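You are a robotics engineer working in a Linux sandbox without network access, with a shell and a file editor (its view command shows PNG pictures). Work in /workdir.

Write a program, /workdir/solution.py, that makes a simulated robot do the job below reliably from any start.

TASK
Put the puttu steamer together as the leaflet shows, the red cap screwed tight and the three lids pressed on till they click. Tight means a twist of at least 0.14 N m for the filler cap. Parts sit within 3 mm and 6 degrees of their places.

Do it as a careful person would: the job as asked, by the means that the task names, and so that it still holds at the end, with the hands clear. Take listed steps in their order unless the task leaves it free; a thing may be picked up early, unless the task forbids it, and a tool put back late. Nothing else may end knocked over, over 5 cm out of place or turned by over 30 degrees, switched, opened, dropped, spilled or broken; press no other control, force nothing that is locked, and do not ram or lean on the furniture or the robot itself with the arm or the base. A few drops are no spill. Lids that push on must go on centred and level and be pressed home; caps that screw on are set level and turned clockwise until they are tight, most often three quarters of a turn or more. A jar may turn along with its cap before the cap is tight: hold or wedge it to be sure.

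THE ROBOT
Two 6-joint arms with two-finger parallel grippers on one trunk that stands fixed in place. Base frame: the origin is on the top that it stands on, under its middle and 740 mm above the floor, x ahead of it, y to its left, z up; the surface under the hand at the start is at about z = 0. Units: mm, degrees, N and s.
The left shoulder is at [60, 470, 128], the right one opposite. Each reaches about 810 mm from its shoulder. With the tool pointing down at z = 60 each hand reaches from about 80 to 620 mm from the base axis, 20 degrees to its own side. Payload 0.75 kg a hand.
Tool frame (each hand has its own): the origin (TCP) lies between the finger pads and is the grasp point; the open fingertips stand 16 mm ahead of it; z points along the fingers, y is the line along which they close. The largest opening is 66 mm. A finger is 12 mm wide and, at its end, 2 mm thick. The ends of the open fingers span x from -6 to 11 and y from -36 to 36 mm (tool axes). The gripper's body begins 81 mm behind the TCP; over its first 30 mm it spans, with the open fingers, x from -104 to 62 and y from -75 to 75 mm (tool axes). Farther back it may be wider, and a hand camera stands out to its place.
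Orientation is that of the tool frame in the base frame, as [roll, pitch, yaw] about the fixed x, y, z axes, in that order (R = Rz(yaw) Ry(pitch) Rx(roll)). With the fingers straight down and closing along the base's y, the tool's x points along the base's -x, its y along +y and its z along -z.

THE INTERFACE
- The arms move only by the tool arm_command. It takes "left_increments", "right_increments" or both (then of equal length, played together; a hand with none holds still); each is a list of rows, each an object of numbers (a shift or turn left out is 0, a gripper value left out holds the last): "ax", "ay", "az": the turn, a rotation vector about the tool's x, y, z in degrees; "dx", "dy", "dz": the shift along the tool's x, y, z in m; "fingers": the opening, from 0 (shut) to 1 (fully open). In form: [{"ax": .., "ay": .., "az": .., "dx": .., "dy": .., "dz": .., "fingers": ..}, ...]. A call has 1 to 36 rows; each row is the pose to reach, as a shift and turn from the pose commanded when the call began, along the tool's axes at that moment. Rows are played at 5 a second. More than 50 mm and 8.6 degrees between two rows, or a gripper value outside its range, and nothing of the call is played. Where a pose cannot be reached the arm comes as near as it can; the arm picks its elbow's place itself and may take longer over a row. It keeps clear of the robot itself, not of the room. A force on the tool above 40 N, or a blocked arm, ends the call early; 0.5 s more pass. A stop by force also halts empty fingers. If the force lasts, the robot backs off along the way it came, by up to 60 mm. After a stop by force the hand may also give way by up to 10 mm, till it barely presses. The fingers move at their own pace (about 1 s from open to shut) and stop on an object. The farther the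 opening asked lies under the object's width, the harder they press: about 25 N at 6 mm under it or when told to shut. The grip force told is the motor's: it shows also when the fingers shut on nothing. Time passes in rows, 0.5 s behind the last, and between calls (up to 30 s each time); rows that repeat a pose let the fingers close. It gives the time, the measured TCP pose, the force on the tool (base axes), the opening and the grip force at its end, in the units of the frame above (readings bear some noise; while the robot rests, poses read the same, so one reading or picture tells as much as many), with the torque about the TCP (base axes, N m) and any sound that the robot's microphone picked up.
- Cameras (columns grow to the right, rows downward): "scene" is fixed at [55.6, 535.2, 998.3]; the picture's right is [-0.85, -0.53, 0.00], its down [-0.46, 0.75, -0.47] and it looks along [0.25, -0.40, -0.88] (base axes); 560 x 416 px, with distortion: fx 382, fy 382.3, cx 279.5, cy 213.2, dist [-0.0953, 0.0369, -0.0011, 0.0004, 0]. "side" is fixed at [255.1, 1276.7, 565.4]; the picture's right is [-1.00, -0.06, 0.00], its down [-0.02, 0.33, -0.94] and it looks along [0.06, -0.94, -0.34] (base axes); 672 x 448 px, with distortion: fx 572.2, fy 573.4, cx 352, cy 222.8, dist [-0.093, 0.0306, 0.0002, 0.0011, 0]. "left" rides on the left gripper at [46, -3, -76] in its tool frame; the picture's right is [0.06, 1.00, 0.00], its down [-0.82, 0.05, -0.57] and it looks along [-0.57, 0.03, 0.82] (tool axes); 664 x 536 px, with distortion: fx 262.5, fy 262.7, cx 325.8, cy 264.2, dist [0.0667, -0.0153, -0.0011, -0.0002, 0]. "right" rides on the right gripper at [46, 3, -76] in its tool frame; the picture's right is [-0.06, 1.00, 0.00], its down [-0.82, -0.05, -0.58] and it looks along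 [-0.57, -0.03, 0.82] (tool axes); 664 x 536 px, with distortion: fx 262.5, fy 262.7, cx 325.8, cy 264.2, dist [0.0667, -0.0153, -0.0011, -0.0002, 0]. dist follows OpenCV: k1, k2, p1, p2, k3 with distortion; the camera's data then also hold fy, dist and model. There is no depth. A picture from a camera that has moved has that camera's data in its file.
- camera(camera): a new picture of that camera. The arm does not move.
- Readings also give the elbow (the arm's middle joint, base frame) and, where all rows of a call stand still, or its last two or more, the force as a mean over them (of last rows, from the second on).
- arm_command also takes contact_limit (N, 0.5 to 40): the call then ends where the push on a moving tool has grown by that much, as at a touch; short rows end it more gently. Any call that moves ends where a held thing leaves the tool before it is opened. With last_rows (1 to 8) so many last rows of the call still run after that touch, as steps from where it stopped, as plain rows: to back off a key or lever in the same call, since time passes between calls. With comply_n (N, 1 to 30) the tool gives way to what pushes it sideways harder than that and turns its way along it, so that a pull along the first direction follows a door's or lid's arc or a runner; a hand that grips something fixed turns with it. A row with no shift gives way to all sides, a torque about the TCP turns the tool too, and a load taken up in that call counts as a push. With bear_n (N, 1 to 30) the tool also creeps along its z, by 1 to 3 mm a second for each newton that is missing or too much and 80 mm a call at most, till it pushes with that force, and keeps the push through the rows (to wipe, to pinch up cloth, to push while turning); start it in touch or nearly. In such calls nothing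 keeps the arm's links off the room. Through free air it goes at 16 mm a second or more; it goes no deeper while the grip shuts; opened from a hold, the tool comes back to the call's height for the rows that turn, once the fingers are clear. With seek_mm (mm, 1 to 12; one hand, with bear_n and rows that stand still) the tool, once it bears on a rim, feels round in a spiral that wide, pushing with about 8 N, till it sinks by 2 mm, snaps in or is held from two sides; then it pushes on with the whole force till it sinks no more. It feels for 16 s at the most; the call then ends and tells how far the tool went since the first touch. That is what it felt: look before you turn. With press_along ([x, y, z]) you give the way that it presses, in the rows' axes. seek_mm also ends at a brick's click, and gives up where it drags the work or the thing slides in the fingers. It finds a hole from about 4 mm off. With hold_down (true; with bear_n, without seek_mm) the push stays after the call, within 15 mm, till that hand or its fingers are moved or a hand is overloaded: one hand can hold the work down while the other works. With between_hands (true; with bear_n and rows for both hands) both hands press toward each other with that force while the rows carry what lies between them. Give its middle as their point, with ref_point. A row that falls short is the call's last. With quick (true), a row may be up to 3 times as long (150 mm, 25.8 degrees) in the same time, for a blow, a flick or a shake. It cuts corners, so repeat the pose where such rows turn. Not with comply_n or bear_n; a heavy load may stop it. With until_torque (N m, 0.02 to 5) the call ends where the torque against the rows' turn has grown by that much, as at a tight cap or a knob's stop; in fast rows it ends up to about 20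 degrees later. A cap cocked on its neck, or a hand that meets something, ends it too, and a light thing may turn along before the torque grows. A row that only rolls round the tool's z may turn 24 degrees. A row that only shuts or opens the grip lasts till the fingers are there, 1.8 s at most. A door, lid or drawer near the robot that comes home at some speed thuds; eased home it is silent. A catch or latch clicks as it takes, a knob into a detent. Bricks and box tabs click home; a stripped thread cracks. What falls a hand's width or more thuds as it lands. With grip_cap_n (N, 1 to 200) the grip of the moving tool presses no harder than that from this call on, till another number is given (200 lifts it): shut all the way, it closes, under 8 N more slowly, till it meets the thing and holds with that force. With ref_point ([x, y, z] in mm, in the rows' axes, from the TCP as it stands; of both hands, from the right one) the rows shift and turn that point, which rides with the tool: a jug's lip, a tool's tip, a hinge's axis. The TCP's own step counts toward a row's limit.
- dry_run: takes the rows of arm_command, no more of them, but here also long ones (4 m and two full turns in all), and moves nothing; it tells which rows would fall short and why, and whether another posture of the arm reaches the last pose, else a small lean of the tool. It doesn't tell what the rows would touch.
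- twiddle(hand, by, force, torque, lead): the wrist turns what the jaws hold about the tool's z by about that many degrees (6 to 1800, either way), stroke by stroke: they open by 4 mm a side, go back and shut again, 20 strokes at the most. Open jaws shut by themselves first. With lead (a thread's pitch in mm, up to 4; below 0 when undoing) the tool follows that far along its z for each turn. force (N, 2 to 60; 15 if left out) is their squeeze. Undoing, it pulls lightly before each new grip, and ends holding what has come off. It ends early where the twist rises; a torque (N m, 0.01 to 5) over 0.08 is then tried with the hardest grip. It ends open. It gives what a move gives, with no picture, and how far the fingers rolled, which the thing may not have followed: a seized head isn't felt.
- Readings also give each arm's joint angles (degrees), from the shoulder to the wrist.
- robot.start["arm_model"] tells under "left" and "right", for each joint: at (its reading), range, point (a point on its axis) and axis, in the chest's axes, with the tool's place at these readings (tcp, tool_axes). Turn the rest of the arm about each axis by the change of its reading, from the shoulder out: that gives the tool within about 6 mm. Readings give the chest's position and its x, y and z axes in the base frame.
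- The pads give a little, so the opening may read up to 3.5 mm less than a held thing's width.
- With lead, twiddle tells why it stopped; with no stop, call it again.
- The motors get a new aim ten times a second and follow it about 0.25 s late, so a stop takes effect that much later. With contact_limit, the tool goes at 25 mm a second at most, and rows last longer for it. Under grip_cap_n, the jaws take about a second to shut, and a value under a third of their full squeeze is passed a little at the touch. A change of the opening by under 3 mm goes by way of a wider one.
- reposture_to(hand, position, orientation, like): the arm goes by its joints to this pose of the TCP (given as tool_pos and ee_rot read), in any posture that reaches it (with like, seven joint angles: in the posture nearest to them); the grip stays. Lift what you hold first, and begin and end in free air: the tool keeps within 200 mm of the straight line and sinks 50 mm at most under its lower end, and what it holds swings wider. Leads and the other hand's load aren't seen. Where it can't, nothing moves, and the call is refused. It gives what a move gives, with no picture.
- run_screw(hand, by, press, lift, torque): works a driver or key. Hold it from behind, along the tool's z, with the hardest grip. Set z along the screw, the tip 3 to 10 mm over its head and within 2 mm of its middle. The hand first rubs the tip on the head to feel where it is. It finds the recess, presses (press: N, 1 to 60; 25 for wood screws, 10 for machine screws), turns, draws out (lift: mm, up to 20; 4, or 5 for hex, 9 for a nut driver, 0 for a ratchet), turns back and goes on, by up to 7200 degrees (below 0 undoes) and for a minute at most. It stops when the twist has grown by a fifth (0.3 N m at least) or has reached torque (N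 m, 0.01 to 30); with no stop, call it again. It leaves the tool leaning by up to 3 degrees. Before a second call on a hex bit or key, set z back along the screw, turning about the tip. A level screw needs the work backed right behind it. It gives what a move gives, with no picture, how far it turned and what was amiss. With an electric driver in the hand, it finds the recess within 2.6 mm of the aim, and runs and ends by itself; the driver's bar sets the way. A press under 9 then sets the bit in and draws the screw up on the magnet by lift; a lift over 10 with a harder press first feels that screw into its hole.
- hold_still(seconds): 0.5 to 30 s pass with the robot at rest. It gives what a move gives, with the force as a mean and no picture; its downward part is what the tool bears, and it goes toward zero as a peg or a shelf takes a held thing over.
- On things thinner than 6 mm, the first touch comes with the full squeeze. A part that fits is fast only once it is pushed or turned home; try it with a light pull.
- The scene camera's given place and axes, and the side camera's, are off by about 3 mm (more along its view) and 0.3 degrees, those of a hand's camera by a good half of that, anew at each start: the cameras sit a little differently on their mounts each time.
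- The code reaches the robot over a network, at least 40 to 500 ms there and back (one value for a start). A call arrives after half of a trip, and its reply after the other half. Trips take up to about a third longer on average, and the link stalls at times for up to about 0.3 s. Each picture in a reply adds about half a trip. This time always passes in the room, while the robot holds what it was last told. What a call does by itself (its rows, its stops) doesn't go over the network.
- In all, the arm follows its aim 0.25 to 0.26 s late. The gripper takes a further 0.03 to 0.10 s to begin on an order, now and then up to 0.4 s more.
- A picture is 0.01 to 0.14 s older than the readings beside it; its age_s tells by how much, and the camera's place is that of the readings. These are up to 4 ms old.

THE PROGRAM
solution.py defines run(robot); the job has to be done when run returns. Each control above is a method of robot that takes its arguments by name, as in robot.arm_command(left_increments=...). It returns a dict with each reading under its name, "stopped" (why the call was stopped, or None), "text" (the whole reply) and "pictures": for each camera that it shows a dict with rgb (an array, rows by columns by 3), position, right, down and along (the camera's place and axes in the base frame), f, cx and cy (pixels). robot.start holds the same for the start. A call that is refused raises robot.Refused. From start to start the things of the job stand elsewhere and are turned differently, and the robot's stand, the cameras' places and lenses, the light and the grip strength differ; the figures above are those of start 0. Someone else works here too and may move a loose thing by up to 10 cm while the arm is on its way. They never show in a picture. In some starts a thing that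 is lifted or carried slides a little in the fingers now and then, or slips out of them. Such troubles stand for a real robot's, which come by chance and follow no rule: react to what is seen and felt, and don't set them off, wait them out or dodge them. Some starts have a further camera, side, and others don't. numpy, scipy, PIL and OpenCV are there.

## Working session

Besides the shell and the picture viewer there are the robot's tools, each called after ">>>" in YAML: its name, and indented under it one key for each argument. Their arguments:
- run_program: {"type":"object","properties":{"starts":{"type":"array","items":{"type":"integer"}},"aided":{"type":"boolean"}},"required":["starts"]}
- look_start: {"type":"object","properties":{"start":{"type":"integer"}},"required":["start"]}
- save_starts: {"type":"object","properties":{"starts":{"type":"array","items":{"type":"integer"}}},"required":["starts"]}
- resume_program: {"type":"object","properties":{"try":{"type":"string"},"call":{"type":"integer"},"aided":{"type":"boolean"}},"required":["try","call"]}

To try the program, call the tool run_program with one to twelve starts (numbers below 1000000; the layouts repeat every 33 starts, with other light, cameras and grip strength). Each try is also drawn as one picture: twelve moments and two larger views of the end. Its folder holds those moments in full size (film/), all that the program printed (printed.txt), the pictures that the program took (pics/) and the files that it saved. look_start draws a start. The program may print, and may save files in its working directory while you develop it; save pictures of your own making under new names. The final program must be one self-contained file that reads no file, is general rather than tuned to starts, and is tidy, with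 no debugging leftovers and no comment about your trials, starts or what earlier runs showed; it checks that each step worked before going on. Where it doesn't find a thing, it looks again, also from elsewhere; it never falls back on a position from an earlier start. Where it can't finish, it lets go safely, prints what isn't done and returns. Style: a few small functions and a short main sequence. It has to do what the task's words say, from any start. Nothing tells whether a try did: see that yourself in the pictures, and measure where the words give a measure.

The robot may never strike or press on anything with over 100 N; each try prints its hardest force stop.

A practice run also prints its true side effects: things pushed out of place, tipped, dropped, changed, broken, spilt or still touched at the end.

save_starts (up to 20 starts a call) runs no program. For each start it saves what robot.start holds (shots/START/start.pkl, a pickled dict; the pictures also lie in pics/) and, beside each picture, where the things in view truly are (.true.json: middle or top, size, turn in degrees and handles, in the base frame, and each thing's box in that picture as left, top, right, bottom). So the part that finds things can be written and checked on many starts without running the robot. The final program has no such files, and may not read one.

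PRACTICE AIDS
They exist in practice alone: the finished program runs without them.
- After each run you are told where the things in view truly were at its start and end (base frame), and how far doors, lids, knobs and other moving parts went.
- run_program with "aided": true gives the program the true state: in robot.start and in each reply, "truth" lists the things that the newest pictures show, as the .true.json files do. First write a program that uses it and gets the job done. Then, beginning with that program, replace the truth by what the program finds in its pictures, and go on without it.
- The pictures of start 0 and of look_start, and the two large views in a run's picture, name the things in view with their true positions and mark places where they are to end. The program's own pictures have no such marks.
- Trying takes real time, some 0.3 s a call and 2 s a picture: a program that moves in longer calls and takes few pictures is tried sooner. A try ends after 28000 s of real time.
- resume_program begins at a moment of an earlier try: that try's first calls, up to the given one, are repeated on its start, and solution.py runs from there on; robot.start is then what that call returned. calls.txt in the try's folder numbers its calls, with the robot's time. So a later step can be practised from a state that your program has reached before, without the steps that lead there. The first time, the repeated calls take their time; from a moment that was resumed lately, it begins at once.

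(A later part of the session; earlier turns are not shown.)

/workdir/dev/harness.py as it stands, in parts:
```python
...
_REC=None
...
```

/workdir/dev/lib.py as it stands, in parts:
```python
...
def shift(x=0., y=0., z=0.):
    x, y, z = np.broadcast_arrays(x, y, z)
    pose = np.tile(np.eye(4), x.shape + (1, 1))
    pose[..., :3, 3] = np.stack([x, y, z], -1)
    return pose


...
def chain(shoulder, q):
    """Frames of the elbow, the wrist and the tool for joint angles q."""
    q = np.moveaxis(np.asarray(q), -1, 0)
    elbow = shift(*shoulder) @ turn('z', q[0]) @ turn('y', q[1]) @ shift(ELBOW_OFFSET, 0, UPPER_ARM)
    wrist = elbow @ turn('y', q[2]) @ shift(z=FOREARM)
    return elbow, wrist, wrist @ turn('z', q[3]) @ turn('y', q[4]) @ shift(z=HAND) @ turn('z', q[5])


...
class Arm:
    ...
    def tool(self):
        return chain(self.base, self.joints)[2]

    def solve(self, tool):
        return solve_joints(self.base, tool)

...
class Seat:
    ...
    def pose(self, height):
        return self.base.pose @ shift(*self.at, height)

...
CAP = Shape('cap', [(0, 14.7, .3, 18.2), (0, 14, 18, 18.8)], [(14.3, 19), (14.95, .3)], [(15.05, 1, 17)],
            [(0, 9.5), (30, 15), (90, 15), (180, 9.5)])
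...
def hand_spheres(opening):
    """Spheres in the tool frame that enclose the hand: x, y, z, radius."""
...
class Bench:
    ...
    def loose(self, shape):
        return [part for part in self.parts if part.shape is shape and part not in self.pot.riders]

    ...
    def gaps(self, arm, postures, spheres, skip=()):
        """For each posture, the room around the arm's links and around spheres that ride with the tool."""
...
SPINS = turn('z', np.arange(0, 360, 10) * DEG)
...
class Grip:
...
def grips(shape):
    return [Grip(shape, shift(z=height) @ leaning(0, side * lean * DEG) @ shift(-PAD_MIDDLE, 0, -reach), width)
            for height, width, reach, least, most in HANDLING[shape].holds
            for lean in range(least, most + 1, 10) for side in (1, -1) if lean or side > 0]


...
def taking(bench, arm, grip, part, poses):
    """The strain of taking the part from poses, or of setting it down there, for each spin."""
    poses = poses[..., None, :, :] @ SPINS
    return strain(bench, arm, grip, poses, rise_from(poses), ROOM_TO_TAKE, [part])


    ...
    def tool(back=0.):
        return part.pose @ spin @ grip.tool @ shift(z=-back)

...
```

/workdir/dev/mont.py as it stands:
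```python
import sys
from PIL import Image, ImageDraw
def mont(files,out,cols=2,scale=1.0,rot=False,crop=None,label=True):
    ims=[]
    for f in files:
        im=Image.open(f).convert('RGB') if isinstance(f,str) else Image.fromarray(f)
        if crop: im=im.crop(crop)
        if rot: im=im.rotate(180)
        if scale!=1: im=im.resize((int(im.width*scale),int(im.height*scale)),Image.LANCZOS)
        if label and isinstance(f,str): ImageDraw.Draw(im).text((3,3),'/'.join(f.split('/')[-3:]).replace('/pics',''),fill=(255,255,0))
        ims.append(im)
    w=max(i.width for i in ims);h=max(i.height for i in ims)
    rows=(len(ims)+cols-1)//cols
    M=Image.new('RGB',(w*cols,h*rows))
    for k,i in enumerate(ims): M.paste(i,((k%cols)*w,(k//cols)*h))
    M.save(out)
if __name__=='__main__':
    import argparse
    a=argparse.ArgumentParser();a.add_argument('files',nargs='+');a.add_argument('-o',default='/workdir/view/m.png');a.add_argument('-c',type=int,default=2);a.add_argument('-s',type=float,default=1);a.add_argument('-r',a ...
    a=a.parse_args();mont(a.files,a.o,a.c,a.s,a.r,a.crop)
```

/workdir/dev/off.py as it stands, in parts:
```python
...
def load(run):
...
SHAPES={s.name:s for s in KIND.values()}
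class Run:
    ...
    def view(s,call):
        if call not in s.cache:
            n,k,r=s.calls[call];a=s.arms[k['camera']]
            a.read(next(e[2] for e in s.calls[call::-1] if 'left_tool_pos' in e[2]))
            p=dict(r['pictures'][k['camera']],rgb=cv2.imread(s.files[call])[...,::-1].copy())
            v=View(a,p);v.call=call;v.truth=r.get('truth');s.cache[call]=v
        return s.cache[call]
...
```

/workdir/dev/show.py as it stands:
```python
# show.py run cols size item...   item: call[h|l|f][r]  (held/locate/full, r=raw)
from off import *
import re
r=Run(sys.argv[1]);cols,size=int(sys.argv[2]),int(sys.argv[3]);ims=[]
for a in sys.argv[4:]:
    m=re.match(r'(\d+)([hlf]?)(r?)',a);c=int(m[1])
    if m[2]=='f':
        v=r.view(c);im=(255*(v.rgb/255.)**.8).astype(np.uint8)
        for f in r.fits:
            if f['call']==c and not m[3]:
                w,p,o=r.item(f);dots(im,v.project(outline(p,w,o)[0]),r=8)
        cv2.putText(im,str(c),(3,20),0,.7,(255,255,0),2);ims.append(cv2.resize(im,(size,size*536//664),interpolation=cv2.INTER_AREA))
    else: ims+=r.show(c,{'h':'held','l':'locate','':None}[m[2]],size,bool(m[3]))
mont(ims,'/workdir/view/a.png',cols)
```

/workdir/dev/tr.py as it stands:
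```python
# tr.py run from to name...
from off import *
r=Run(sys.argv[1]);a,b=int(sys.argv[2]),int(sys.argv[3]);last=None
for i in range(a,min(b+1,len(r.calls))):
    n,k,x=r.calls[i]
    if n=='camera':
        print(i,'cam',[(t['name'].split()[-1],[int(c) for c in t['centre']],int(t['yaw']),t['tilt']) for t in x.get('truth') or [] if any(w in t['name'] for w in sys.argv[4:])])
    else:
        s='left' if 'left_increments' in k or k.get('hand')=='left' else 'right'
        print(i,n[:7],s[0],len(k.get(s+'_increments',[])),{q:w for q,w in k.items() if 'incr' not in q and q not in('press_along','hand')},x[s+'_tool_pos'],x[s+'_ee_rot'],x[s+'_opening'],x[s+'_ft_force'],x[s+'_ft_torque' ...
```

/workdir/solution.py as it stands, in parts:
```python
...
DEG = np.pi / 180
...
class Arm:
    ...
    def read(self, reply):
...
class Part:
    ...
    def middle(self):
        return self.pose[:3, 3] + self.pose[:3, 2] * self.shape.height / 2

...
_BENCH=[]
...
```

```bash
cd /workdir/dev; python3 show.py 015_start22 1 520 370f; cp ../view/a.png ../view/a1.png; python3 show.py 015_start28 2 520 459f 464f; python3 - <<'E'
import cv2,numpy as np
cv2.imwrite('/workdir/view/a.png',np.hstack([cv2.imread('/workdir/view/a1.png'),cv2.imread('/workdir/view/a.png')]))
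E
python3 tr.py 015_start22 367 370 grip | cut -c1-220; python3 tr.py 015_start28 459 464 lid | cut -c1-220; cd ..; for s in 14 19 20 21 22 23 24 25 26 27 28 29; do echo -n "$s: "; grep -E " step | turned " runs/015_start$s/dbg.txt | python3 -c "
import sys,re
o=[]
for l in sys.stdin:
    b=re.findall(r'\[([^\]]*)\]',l)
    if ' step ' in l: o.append('%d(%s)'%(float(b[2].split()[2]),b[3].replace('.0','').replace(' ','')))
    else: o.append('|%d%s|'%(float(b[2].split()[2]),l.split()[-1][0]))
print(' '.join(o))"; done
```

```text
367 cam [('grip', [189, 74, 138], 46, 0), ('grip', [239, -3, 138], 85, 0), ('grip', [231, 342, 32], -114, 0)]
368 arm_com l 8 {} [171.6, 146.8, 311.5] [-169.5, 16.2, 143.8] 65.9 [1.3, -4.7, 4.6] [0.07, 0.07, 0.0]
369 arm_com l 13 {} [234.9, 341.6, 95.1] [179.9, 0.0, 139.6] 65.9 [4.0, -3.8, 1.6] [0.01, 0.08, 0.08]
370 cam [('grip', [189, 74, 138], 46, 0), ('grip', [239, -3, 138], 85, 0), ('grip', [272, 294, 32], -110, 0)]
459 cam [('lid', [318, -259, 28], -64, 0), ('lid', [232, -434, 28], 129, 0), ('lid', [204, 7, 16], -23, 0)]
460 arm_com r 7 {} [186.2, -45.9, 140.2] [-179.3, 17.3, -107.0] 66.0 [2.2, 8.1, -0.3] [0.07, -0.04, 0.03]
461 arm_com r 21 {} [283.3, -472.5, 341.9] [179.9, 0.1, -178.2] 66.0 [-0.7, 0.7, -4.8] [-0.02, -0.05, -0.08]
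462 arm_com l 12 {} [361.0, 254.5, 231.9] [-179.5, 13.5, 148.4] 66.0 [0.6, 0.4, 2.6] [0.06, 0.08, -0.06]
463 arm_com l 14 {} [200.2, 25.7, 71.0] [-179.1, 19.1, 113.1] 66.0 [-1.4, 2.2, 1.0] [0.12, -0.02, 0.0]
464 cam [('lid', [318, -259, 28], -64, 0), ('lid', [232, -434, 28], 129, 0), ('lid', [160, 38, 16], -29, 0)]
14: |9F| |10F| |11F| 22(-89,126) 22(-89,126) 1(-89,126) 16(-89,126) 18(-89,126) 11(-89,126) 12(-89,126) 15(-89,126) 13(-89,126) 21(-89,126) 20(-89,126) 17(-89,126) 19(-89,126) 20(-89,126) |20F| 11(-89,121) 16(-89,121) 26(-89,121) 32(-89,120) 30(-89,120) 35(-89,119) |35T|
19: |11F| |6F| |11F| 16(-90,-88) 23(-90,-89) 25(-90,-90) 27(-90,-90) 26(-90,-91) 28(-90,-92) 30(-90,-93) 25(-90,-93) 28(-90,-93) 24(-90,-93) 18(-90,-93) 18(-90,-93) 21(-90,-93) 21(-90,-93) |21F| 24(-98,-101) 30(-98,-102) 31(-98,-103) 33(-98,-104) 31(-98,-105) 31(-98,-106) 32(-98,-107) |32T|
20: |14F| |13F| |13F| 16(-98,48) 33(-98,48) 44(-98,47) |44T|
21: |9F| |13F| |14F| 10(-93,-154) 24(-93,-155) 29(-93,-155) 27(-93,-156) 28(-93,-157) 29(-93,-158) 33(-93,-159) 36(-93,-159) |36T|
22: |14F| |10F| |10F| 19(-177,42) 21(-177,41) 25(-177,40) 23(-177,40) 26(-177,39) 25(-177,38) 26(-177,37) 22(-177,36) 28(-177,35) 31(-177,35) 30(-177,35) 25(-177,35) 12(-177,35) 26(-177,35) |26T|
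23: |9F| |7F| |6F| 13(-95,-37) 6(-95,-37) 22(-95,-37) 19(-95,-38) 24(-95,-39) 23(-95,-40) 30(-95,-41) 28(-95,-41) 24(-95,-43) 26(-95,-43) 30(-95,-44) 32(-95,-45) 30(-95,-46) 30(-95,-47) |30T|
24: |16F| |10F| |12F| 14(-93,-68) 32(-93,-68) 44(-93,-69) |44T|
25: |11F| |11F| |10F| 20(-5,-128) 22(-5,-128) 23(-5,-128) 21(-5,-128) 24(-6,-128) 17(-6,-128) 21(-6,-128) 17(-6,-128) 11(-6,-128) 10(-6,-128) 15(-6,-128) 12(-6,-128) 9(-6,-128) 11(-6,-128) |11F| 26(-6,-133) 31(-6,-134) 31(-6,-135) 30(-6,-136) 29(-6,-137) 30(-6,-138) 31(-6,-139) 42(-6,-139) 49(-6,-139) |49T|
26: |5F| |10F| |13F| 6(-94,-32) 40(-94,-32) 34(-94,-32) |34T|
27: |13F| |10F| |8F| 17(-93,-43) 20(-93,-44) 21(-93,-45) 20(-94,-45) 24(-94,-46) 25(-94,-47) 24(-94,-48) 28(-94,-49) 31(-94,-50) 30(-94,-51) 30(-94,-52) 27(-94,-53) 30(-94,-54) 33(-94,-54) |33T|
28: |17F| |13F| |12F| 8(-103,-168) 38(-103,-168) 51(-103,-168) |51T|
29: |12F| |9F| |9F| 12(-90,-147) 32(-90,-147) 31(-90,-148) 32(-90,-149) 31(-90,-150) 36(-90,-150) 28(-90,-150) 25(-90,-150) 26(-90,-150) 23(-90,-150) 20(-90,-150) 13(-90,-150) 22(-90,-150) 20(-90,-150) |20T|
```

View /workdir/view/a.png

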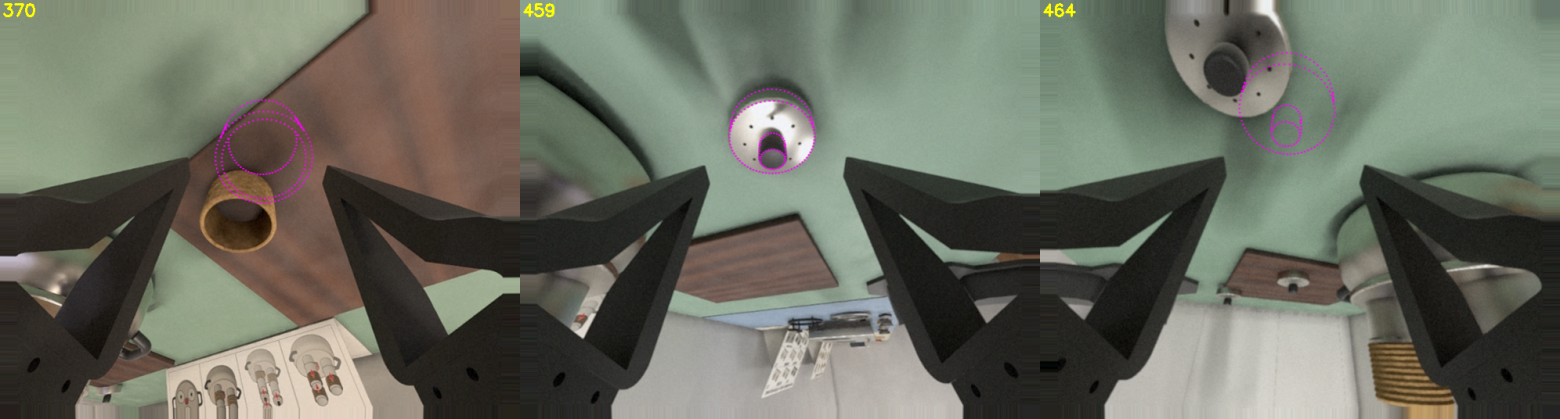

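```bash
cd /workdir/dev; cat > replay.py <<'E'
# replay.py run call...  -> runs/RUN/state_CALL.pkl (bench just before that call is made); load with off.state(run,call)
import sys,types,pickle,glob,os,cv2
run=sys.argv[1];stops=sorted(map(int,sys.argv[2:]));d='/workdir/runs/'+run
m=types.ModuleType('lib');sys.modules['lib']=m
os.makedirs('/tmp/rp'+run,exist_ok=True);os.chdir('/tmp/rp'+run);open('dbg.txt','w')
exec(compile(open(d+'/solution.py').read(),'solution.py','exec'),m.__dict__)
calls=[e for e in pickle.load(open(d+'/log.pkl','rb')) if e[0]!='note']
files=sorted([f for f in glob.glob(d+'/pics/*.png') if not os.path.basename(f).startswith('000_')],key=lambda f:int(os.path.basename(f).split('_')[0]))
files=dict(zip([i for i,e in enumerate(calls) if e[0]=='camera'],files))
class P(pickle.Pickler):
    def persistent_id(s,o):
        if isinstance(o,m.Shape): return 'shape:'+o.name
        if isinstance(o,m.Rec): return 'robot'
class R:
    start=calls[0][2];n=0
    class Refused(Exception): pass
    def __getattr__(s,name):
        def call(**k):
            R.n+=1;n,_,r=calls[R.n]
            if R.n in stops:
                b=m._BENCH[0]
                for a in b.arms:
                    if a.view: a.view.__dict__.pop('edge_distance',None);a.view.__dict__.pop('slopes',None)
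                P(open(d+'/state_%d.pkl'%R.n,'wb')).dump(b)
                if R.n==stops[-1]: os._exit(0)
            if n!=name: print('diverged at',R.n);sys.stdout.flush();os._exit(1)
            if n=='camera': r=dict(r,pictures={k['camera']:dict(r['pictures'][k['camera']],rgb=cv2.imread(files[R.n])[...,::-1].copy())})
            return r
        return call
m.print=lambda *a:None
m.run(R())
E
cat >> off.py <<'E'
def state(run,call):
    class U(pickle.Unpickler):
        def persistent_load(s,i): return SHAPES[i[6:]] if i!='robot' else None
    return U(open('/workdir/runs/%s/state_%d.pkl'%(run,call),'rb')).load()
def fmt(x):
    if isinstance(x,Part): return '%s@%s t%.0f'%(x.shape.name,x.middle.round(),x.tilt/DEG)
    if isinstance(x,np.ndarray): return str(x.round(1))
    if isinstance(x,float): return '%.2f'%x
    return str(x)
lib.dbg=lambda *a:print(*map(fmt,a))
E
(python3 replay.py 015_start24 46 306 640; python3 replay.py 015_start28 405 ) & (python3 replay.py 015_start25 405 412 457; python3 replay.py 015_start23 490 495; python3 replay.py 015_start26 151 322 400 425 ) ; wait; ls ../runs/015*/state*
```

```text
diverged at 324
diverged at 244
diverged at 323
diverged at 86
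../runs/015_start24/state_306.pkl
../runs/015_start24/state_46.pkl
../runs/015_start24/state_640.pkl
../runs/015_start26/state_151.pkl
../runs/015_start26/state_322.pkl
```

```bash
cd /workdir/dev; cat >> harness.py <<'E'
class _P(_pk.Pickler):
    def persistent_id(s,o):
        if isinstance(o,Shape): return 'shape:'+o.name
        if isinstance(o,Rec): return 'robot'
        if isinstance(o,View): return 'view'
    def reducer_override(s,o):
        if isinstance(o,type) and o.__name__ in('Bench','Arm','Part','Seat','Load'): return eval,('__import__("lib").'+o.__name__,)
        return NotImplemented
_dbg=dbg
def dbg(*a):
    _dbg(*a)
    if isinstance(a[0],str) and a[0].startswith(('== TROUBLE','== shove','== settle')) and _BENCH:
        try: _P(open('state_%d.pkl'%_REC.n,'wb')).dump(_BENCH[0])
        except Exception as e: _dbg('nostate',repr(e))
E
sed -i "s/return SHAPES\[i\[6:\]\] if i!='robot' else None/return SHAPES[i[6:]] if i.startswith('shape') else None/" off.py
cat > t1.py <<'E'
from off import *
b=state('015_start24',46);arm=b.arms[1];cap=b.loose(CAP)[0]
g=[g for g in grips(CAP) if abs(g.lean/DEG-10)<1][0]
c=taking(b,arm,g,cap,cap.pose);k=c.argmin();tool=cap.pose@SPINS[k]@g.tool
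for back in (0,g.standoff):
    q=arm.solve(tool@shift(z=-back));G=b.gaps(arm,q[None],hand_spheres(66));print(q/DEG,G.min(),G.argmin(),G[0,-5:])
print(arm.joints/DEG,b.right,b.far)
for f in np.linspace(0,1,8):
    qq=arm.joints+f*(q-arm.joints);G=b.gaps(arm,qq[None],hand_spheres(66));print(G.min().round(),G.argmin(),chain(arm.base,qq)[2][:3,3].round())
for run,c in(('015_start24',306),('015_start24',640),('015_start26',322)):
    b=state(run,c);print(run,c,[(a.side,(a.joints/DEG).round(),a.load and a.load.part.shape.name) for a in b.arms])
E
python3 t1.py; python3 tr.py 015_start24 634 640 lid | grep -v cam| cut -c1-150; python3 tr.py 015_start24 302 306 lid | grep -v cam| cut -c1-150; python3 tr.py 015_start26 318 322 lid | grep -v cam| cut -c1-150
```

```text
[ 78.97  -1.91 136.53   0.3   35.43  -1.25] 6.959016309411329 1 [ 58.07 140.19 121.45 130.35 167.62]
[ 78.94  -9.66 134.27   0.25  45.44  -1.22] 18.49230694444907 73 [ 18.49 154.68 134.42 144.59 146.74]
[ -0.68 -22.61  90.83   3.22 110.22   4.28] -593.0 696.0
40.0 60 [ 284. -465.  341.]
48.0 73 [ 304. -417.  303.]
31.0 73 [ 308. -363.  263.]
19.0 73 [ 295. -309.  223.]
12.0 73 [ 266. -261.  182.]
10.0 73 [ 224. -222.  142.]
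13.0 73 [ 171. -198.  104.]
18.0 73 [ 115. -188.   68.]
015_start24 306 [('left', array([  0., -22.,  90.,  -0., 112.,   0.]), None), ('right', array([73., 15., 61., -4., 63.,  5.]), 'sieve')]
015_start24 640 [('left', array([-71.,  61.,  22.,   2.,  86.,  -5.]), None), ('right', array([  0., -22.,  90.,  -0., 112.,  -0.]), None)]
015_start26 322 [('left', array([ -0., -22.,  90.,   0., 111.,   0.]), None), ('right', array([49., 12., 65.,  5., 63., -6.]), 'sieve')]
634 arm_com l 26 {} [273.7, -168.7, 339.2] [-176.9, 56.9, 116.1] 65.9 [-3.1, 12.4, -4.9] [0.06, 0.11, 0.05]
635 arm_com l 12 {} [259.3, -121.4, 83.7] [177.6, 20.1, 112.4] 65.9 [0.3, -4.7, 1.8] [0.08, 0.1, 0.06]
637 arm_com l 6 {} [264.2, -128.2, 60.8] [177.2, 12.5, 113.1] 65.9 [-3.5, 10.6, -0.1] [-0.08, 0.0, 0.02]
639 arm_com l 2 {} [264.6, -128.5, 55.5] [177.2, 12.4, 113.0] 38.9 [1.7, -7.1, 0.3] [0.06, 0.0, -0.08]
640 arm_com l 2 {} [264.7, -127.4, 56.5] [177.1, 12.2, 113.1] 47.0 [-3.2, 8.0, -0.8] [-0.09, -0.01, -0.07]
303 arm_com r 11 {} [343.7, -78.0, 328.5] [-175.8, 50.5, -139.4] 10.0 [-2.6, -6.5, -3.7] [0.05, 0.03, -0.02]
304 arm_com r 10 {} [235.1, 58.4, 324.3] [-171.3, 40.1, -103.1] 10.0 [-2.6, -7.8, -5.2] [-0.09, 0.07, -0.11]
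306 arm_com r 7 {} [234.3, 58.0, 349.9] [-171.2, 40.3, -103.0] 10.0 [-2.6, -9.0, -6.8] [0.1, -0.04, -0.05]
319 arm_com r 15 {} [300.2, -143.9, 311.1] [166.3, 23.3, 172.6] 10.3 [0.1, 1.9, -3.4] [-0.11, 0.01, -0.09]
320 arm_com r 13 {} [405.4, -52.8, 320.1] [-177.1, 38.8, -123.1] 10.3 [-6.0, -5.7, -4.9] [-0.06, 0.06, -0.08]
322 arm_com r 8 {} [405.9, -52.6, 353.4] [-177.0, 39.8, -123.0] 10.3 [-6.6, -5.9, -6.5] [0.08, -0.08, 0.03]
```

```bash
cd /workdir; awk '$1>=385 && $1<=426' runs/015_start26/dbg.txt | grep -v -E "guess|spot" | cut -c1-130 | tail -52 | head -34; cd dev; python3 tr.py 015_start26 399 426 sieve | grep cam | cut -c1-160;  python3 show.py 015_start26 3 520 400f 405f 426f
```

```text
386 852s held v386 sieve@[ 369.8 -184.7  103. ] t1 0.71 [-0.4  1.2 -0.3 -0.1  0.6 -0. ]
386 852s fitting 4.05 40 2
389 860s held v389 sieve@[348.3  -7.7 277. ] t1 0.77 [ 0.2 -0.1  0.5 -0.1 -0.   0.1]
389 860s locate v389 tube@[416.2  20.3 141.9] t1 0.63 [ 2.8  0.6 -1.6 -0.6  1.   0. ]
391 862s held v391 sieve@[414.1  20.1 274.6] t1 0.74 [ 0.8  0.  -0.6 -0.  -0.5  0. ]
391 862s locate v391 tube@[416.7  20.4 141.4] t1 0.62 [ 0.5  0.1 -0.6 -0.6  0.5  0. ]
392 865s over [ 0.3 -0.5  9. ] [-5.1 -8.  -3.2]
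393 866s over [1.9 0.2 5.6] [5.2 5.  3.1]
394 868s over [2.  1.  5.4] [7.1 6.8 5. ]
395 871s entered [2.7 1.6 5. ] [3.5 5.2 9.1]
396 871s held v396 sieve@[420.   23.1 252.9] t1 0.74 [-0.2  0.1  0.3  0.1 -0.1 -0.2]
398 873s held v398 sieve@[417.3  23.8 264.9] t1 0.77 [ 0.  -0.  -0.2  0.   0.  -0. ]
398 873s locate v398 tube@[416.7  20.4 141.4] t1 0.00 [ 0.  0.  0. -0.  0. -0.]
399 875s over [ 0.7 -6.7 14.6] [-5.3 -5.9 -3.7]
400 877s over [ 0.4 -5.7 11.4] [1.3 0.9 2.9]
401 879s over [-0.5 -4.2  8.8] [3.5 4.9 2.8]
402 882s entered [-0.5 -1.9  4.4] [3.7 3.9 9.2]
403 882s held v403 sieve@[416.6  19.1 252.6] t2 0.70 [ 0.2  0.  -0.2  0.4 -0.4 -0.5]
405 884s held v405 sieve@[414.4  19.7 263.8] t1 0.81 [ 0.1  0.1 -0.1  0.1  0.1 -0.1]
405 884s locate v405 tube@[416.7  20.4 141.4] t1 0.00 [ 0.  0.  0. -0.  0. -0.]
406 886s over [-0.9 -2.9 12.3] [-6.1 -7.2 -5.2]
407 888s over [-0.3 -2.2  7.6] [-1.8 -1.8  0.3]
408 890s over [-1.5 -1.5  5.8] [3.1 4.3 3.4]
409 892s entered [ 0.9 -0.2  4.5] [3.1 4.4 8.6]
410 892s held v410 sieve@[418.   22.4 252.8] t1 0.76 [-0.6  0.   0.8 -0.1 -0.2  0.1]
412 895s held v412 sieve@[416.5  22.3 264.4] t1 0.76 [ 0.1 -0.  -0.1  0.1 -0.  -0.1]
412 895s locate v412 tube@[416.7  20.4 141.4] t1 0.00 [ 0.  0.  0. -0.  0. -0.]
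413 897s over [-2.5 -5.4 15.7] [-6.4 -7.3 -4.7]
414 899s over [-2.8 -5.7 13.9] [-5.4 -7.5 -4.8]
415 901s over [-0.5 -3.9 10.7] [ 2.1  2.1 -0.7]
416 904s entered [-0.7 -2.1  4.6] [3.3 2.9 5.8]
417 904s held v417 sieve@[415.9  19.5 252.6] t1 0.74 [ 0.2 -0.1 -0.2 -0.2 -0.2  0.2]
419 906s held v419 sieve@[414.4  20.3 269.9] t1 0.77 [-0.4  0.1  0.4  0.1  0.3 -0.1]
419 906s locate v419 tube@[416.7  20.4 141.4] t1 0.00 [ 0.  0.  0. -0.  0. -0.]
403 cam [('sieve', [334, 70, 144], -178, 0), ('sieve', [188, -395, 56], -51, 0), ('sieve', [414, 20, 251], 56, 1)]
405 cam [('sieve', [334, 70, 144], -178, 0), ('sieve', [188, -395, 56], -51, 0), ('sieve', [412, 21, 262], 57, 1)]
410 cam [('sieve', [334, 70, 144], -178, 0), ('sieve', [188, -395, 56], -51, 0), ('sieve', [415, 23, 251], 57, 0)]
412 cam [('sieve', [334, 70, 144], -178, 0), ('sieve', [188, -395, 56], -51, 0), ('sieve', [414, 23, 263], 57, 1)]
417 cam [('sieve', [334, 70, 144], -178, 0), ('sieve', [188, -395, 56], -51, 0), ('sieve', [413, 20, 251], 56, 0)]
419 cam [('sieve', [334, 70, 144], -178, 0), ('sieve', [188, -395, 56], -51, 0), ('sieve', [412, 21, 268], 56, 0)]
424 cam [('sieve', [334, 70, 144], -178, 0), ('sieve', [188, -395, 56], -51, 0), ('sieve', [417, 27, 251], 56, 0)]
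426 cam [('sieve', [334, 70, 144], -178, 0), ('sieve', [188, -395, 56], -51, 0), ('sieve', [418, 27, 262], 56, 0)]Traceback (most recent call last):
  File "/workdir/dev/show.py", line 8, in <module>
    v=r.view(c);im=(255*(v.rgb/255.)**.8).astype(np.uint8)
  File "/workdir/dev/off.py", line 76, in view
    n,k,r=s.calls[call];a=s.arms[k['camera']]
                                 ~^^^^^^^^^^
KeyError: 'camera'
```

```bash
cd /workdir/dev; python3 show.py 015_start26 3 520 389f 391f 398f; cp ../view/a.png ../view/a1.png;  python3 show.py 015_start26 4 390 389l 391l 389h 391h; python3 - <<'E'
import cv2,numpy as np
cv2.imwrite('/workdir/view/a.png',np.vstack([cv2.imread('/workdir/view/a1.png'),cv2.imread('/workdir/view/a.png')]))
E
python3 tr.py 015_start26 389 396 sieve tube | grep cam | cut -c1-260; grep -E "^(3[0-9][0-9]|4[0-9][0-9]|5[0-3][0-9]) " ../runs/015_start26/dbg.txt | grep -E "locate.*tube@.4[01]|== s|over|entered" | cut -c1-120 | awk '$1<390 || $1>426' | head -24
```

```text
389 cam [('tube', [328, -20, 145], -138, 0), ('sieve', [334, 70, 144], -178, 0), ('tube', [335, 70, 145], -111, 0), ('sieve', [188, -395, 56], -51, 0), ('tube', [409, 19, 145], -179, 0), ('sieve', [346, -7, 276], 56, 1), ('board', [322, 305, 6], -90, 0)]
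391 cam [('tube', [328, -20, 145], -138, 0), ('sieve', [334, 70, 144], -178, 0), ('tube', [335, 70, 145], -111, 0), ('sieve', [188, -395, 56], -51, 0), ('tube', [409, 19, 145], -179, 0), ('sieve', [412, 21, 273], 56, 1), ('board', [322, 305, 6], -90, 0)]
396 cam [('tube', [328, -20, 145], -138, 0), ('sieve', [334, 70, 144], -178, 0), ('tube', [335, 70, 145], -111, 0), ('sieve', [188, -395, 56], -51, 0), ('tube', [410, 20, 145], -179, 1), ('sieve', [418, 24, 251], 56, 1), ('board', [322, 305, 6], -90, 0)]
300 668s entered [ -0.8  -0.7 -10.4] [3.1 6.4 1.8]
307 678s == sieve [ 228.5 -302.8   59.1] 0.81 right 40.00 91.27 3.84 False
321 706s locate v321 tube@[411.5  17.7 144.9] t2 0.87 [-2.3 -1.5 -0.1 -2.   0.6 -0. ]
366 807s locate v355 tube@[413.4  19.7 143.6] t1 0.67 [ 2.3  2.1 -0.9  1.7 -1.4 -0. ]
366 807s == stock [] [('cap', np.True_), ('tube', np.True_), ('tube', np.True_), ('tube', np.True_), ('sieve', True)]
375 832s == sieve [ 369.7 -184.7   58.6] 0.86 right 50.00 90.34 5.22 False
389 860s locate v389 tube@[416.2  20.3 141.9] t1 0.63 [ 2.8  0.6 -1.6 -0.6  1.   0. ]
471 1022s locate v449 tube@[413.   19.6 143.6] t1 0.65 [-3.4 -0.4  2.   2.4 -0.5 -0. ]
471 1022s == stock [] [('cap', np.True_), ('tube', np.True_), ('tube', np.True_), ('tube', np.True_), ('sieve', True)]
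481 1051s == sieve [203.8 218.3  58.1] 1.12 left 40.00 91.27 3.77 False
496 1089s locate v496 tube@[412.9  20.7 144. ] t1 0.69 [-0.1  1.1  0.4 -0.1  0.8  0. ]
498 1091s locate v498 tube@[412.3  21.2 144.5] t2 0.69 [-0.7  0.5  0.5  0.2  0.2 -0. ]
499 1094s over [ 2.7 -3.2  7.6] [  6.6 -11.2   5.1]
500 1096s over [2.2 0.9 6.7] [ 7.2 -8.6  4.9]
501 1097s over [1.5 0.8 6.3] [ 7.7 -7.6  4.6]
502 1100s entered [  0.1   0.4 -13.9] [  8.2 -10.2   4.1]
509 1110s == sieve [ 190.6 -394.9   58.8] 0.65 right 20.00 92.25 2.33 False
525 1143s over [-0.3 -0.4  3.2] [-0.2  0.6 -3.4]
526 1144s over [-0.5 -0.1  2.7] [ 5.7 12.5  6.4]
527 1147s entered [ -0.3   0.2 -11. ] [ 7.2 10.8  6.1]
```

View /workdir/view/a.png

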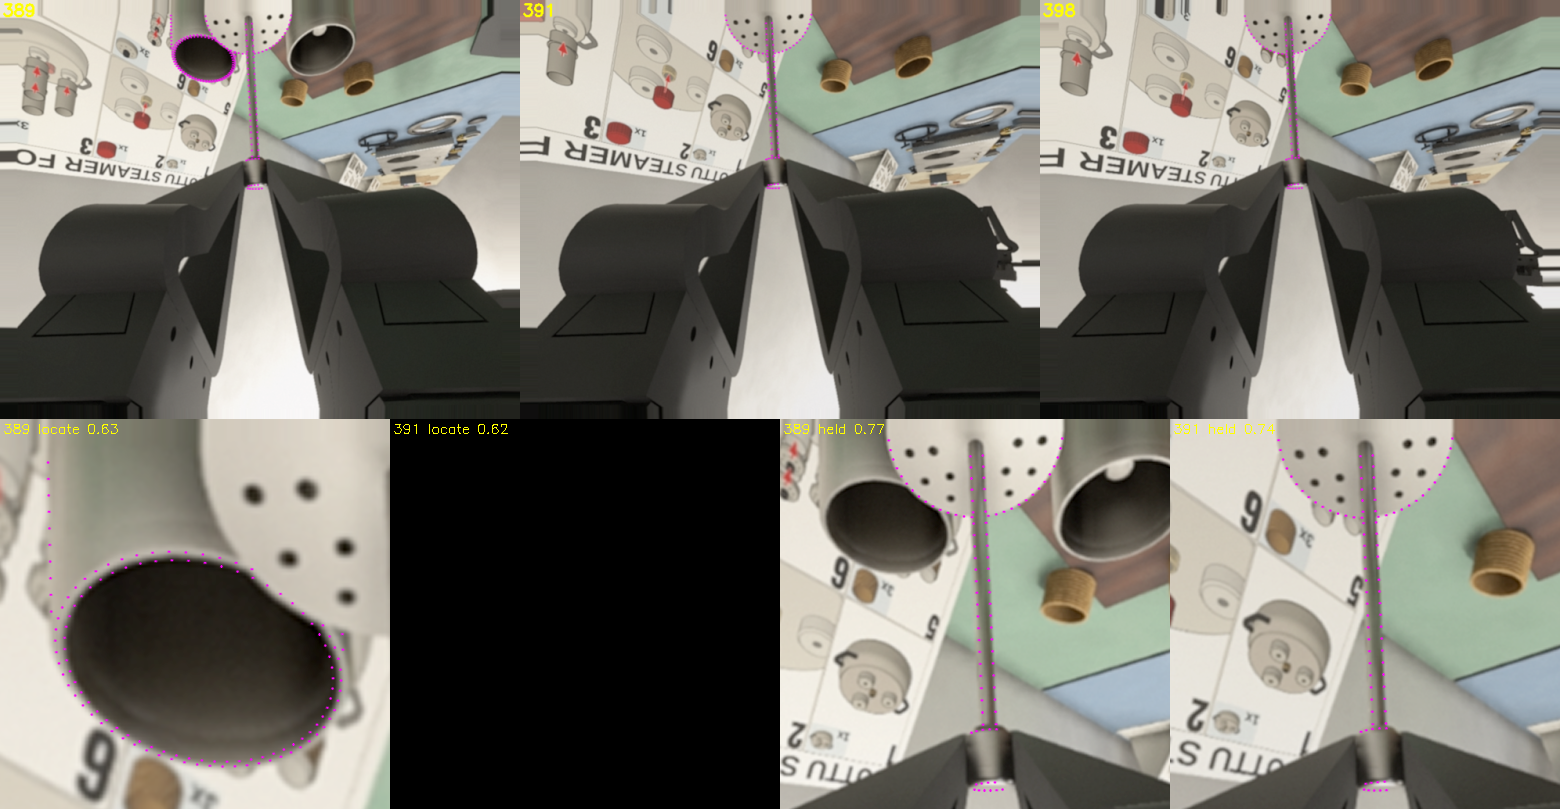

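```bash
cd /workdir/dev; cat > st.py <<'E'
import sys,glob,re,collections
S=collections.defaultdict(list);staged=collections.Counter();tr=collections.Counter()
for f in sorted(sum([glob.glob('/workdir/runs/%s_*/dbg.txt'%p) for p in sys.argv[1:]],[])):
    cur=None
    for l in open(f):
        m=re.match(r'\d+ \d+s == (cap|tube|sieve|coir grip|lid) \[.*?\] \S+ (left|right) (\S+) (\S+) (\S+) (.*)',l)
        if m:
            if m[6].strip()=='False': cur=[0];S[m[1],int(float(m[3]))].append(cur)
            else: cur=None;staged[m[1]]+=1
        elif ' entered ' in l and cur: cur[0]+=1
        elif 'TROUBLE' in l: tr[l.split('TROUBLE')[1].strip()[:45]]+=1;cur=None
for k in sorted(S): 
    v=[c[0] for c in S[k] if c[0]];print(k,len(v),[x for x in v if x>1])
print(staged);print(tr)
E
python3 st.py 012 013 015
```

```text
('cap', -10) 1 []
('cap', 0) 10 []
('cap', 10) 3 []
('cap', 20) 4 [3]
('coir grip', -10) 1 []
('coir grip', 0) 6 []
('coir grip', 10) 16 [2]
('coir grip', 20) 10 []
('coir grip', 30) 8 [2]
('coir grip', 40) 3 []
('coir grip', 50) 1 []
('lid', -20) 1 []
('lid', -10) 2 []
('lid', 0) 4 [2, 2]
('lid', 10) 4 []
('lid', 20) 17 []
('lid', 30) 9 [3]
('lid', 40) 6 []
('lid', 50) 2 []
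('sieve', 10) 8 []
('sieve', 20) 12 [2, 2, 2]
('sieve', 30) 15 [2, 2, 2, 2]
('sieve', 40) 8 [3, 3, 2]
('sieve', 50) 5 [5, 2]
('tube', -30) 0 []
('tube', 0) 3 []
('tube', 10) 14 []
('tube', 20) 11 []
('tube', 30) 8 []
('tube', 40) 11 []
('tube', 50) 6 []
('tube', 60) 0 []
Counter({'sieve': 13, 'tube': 12, 'cap': 1})
Counter({'the tube was missed': 10, 'there is no place to put the sieve': 10, 'a part has slipped from the fingers': 3, 'a pose lies out of reach': 3, 'the lid is not where it was': 2, 'the lid sits badly in the fingers': 2, "list index out of range 'line 1418, in take_s": 2, 'the tube has shifted in the fingers': 1, 'the pot is not where it was': 1, 'the cap cannot be reached': 1, 'the coir grip is not where it was': 1, 'there is no free way': 1, 'the sieve is not where it was': 1, 'the sieve does not go on': 1})
```

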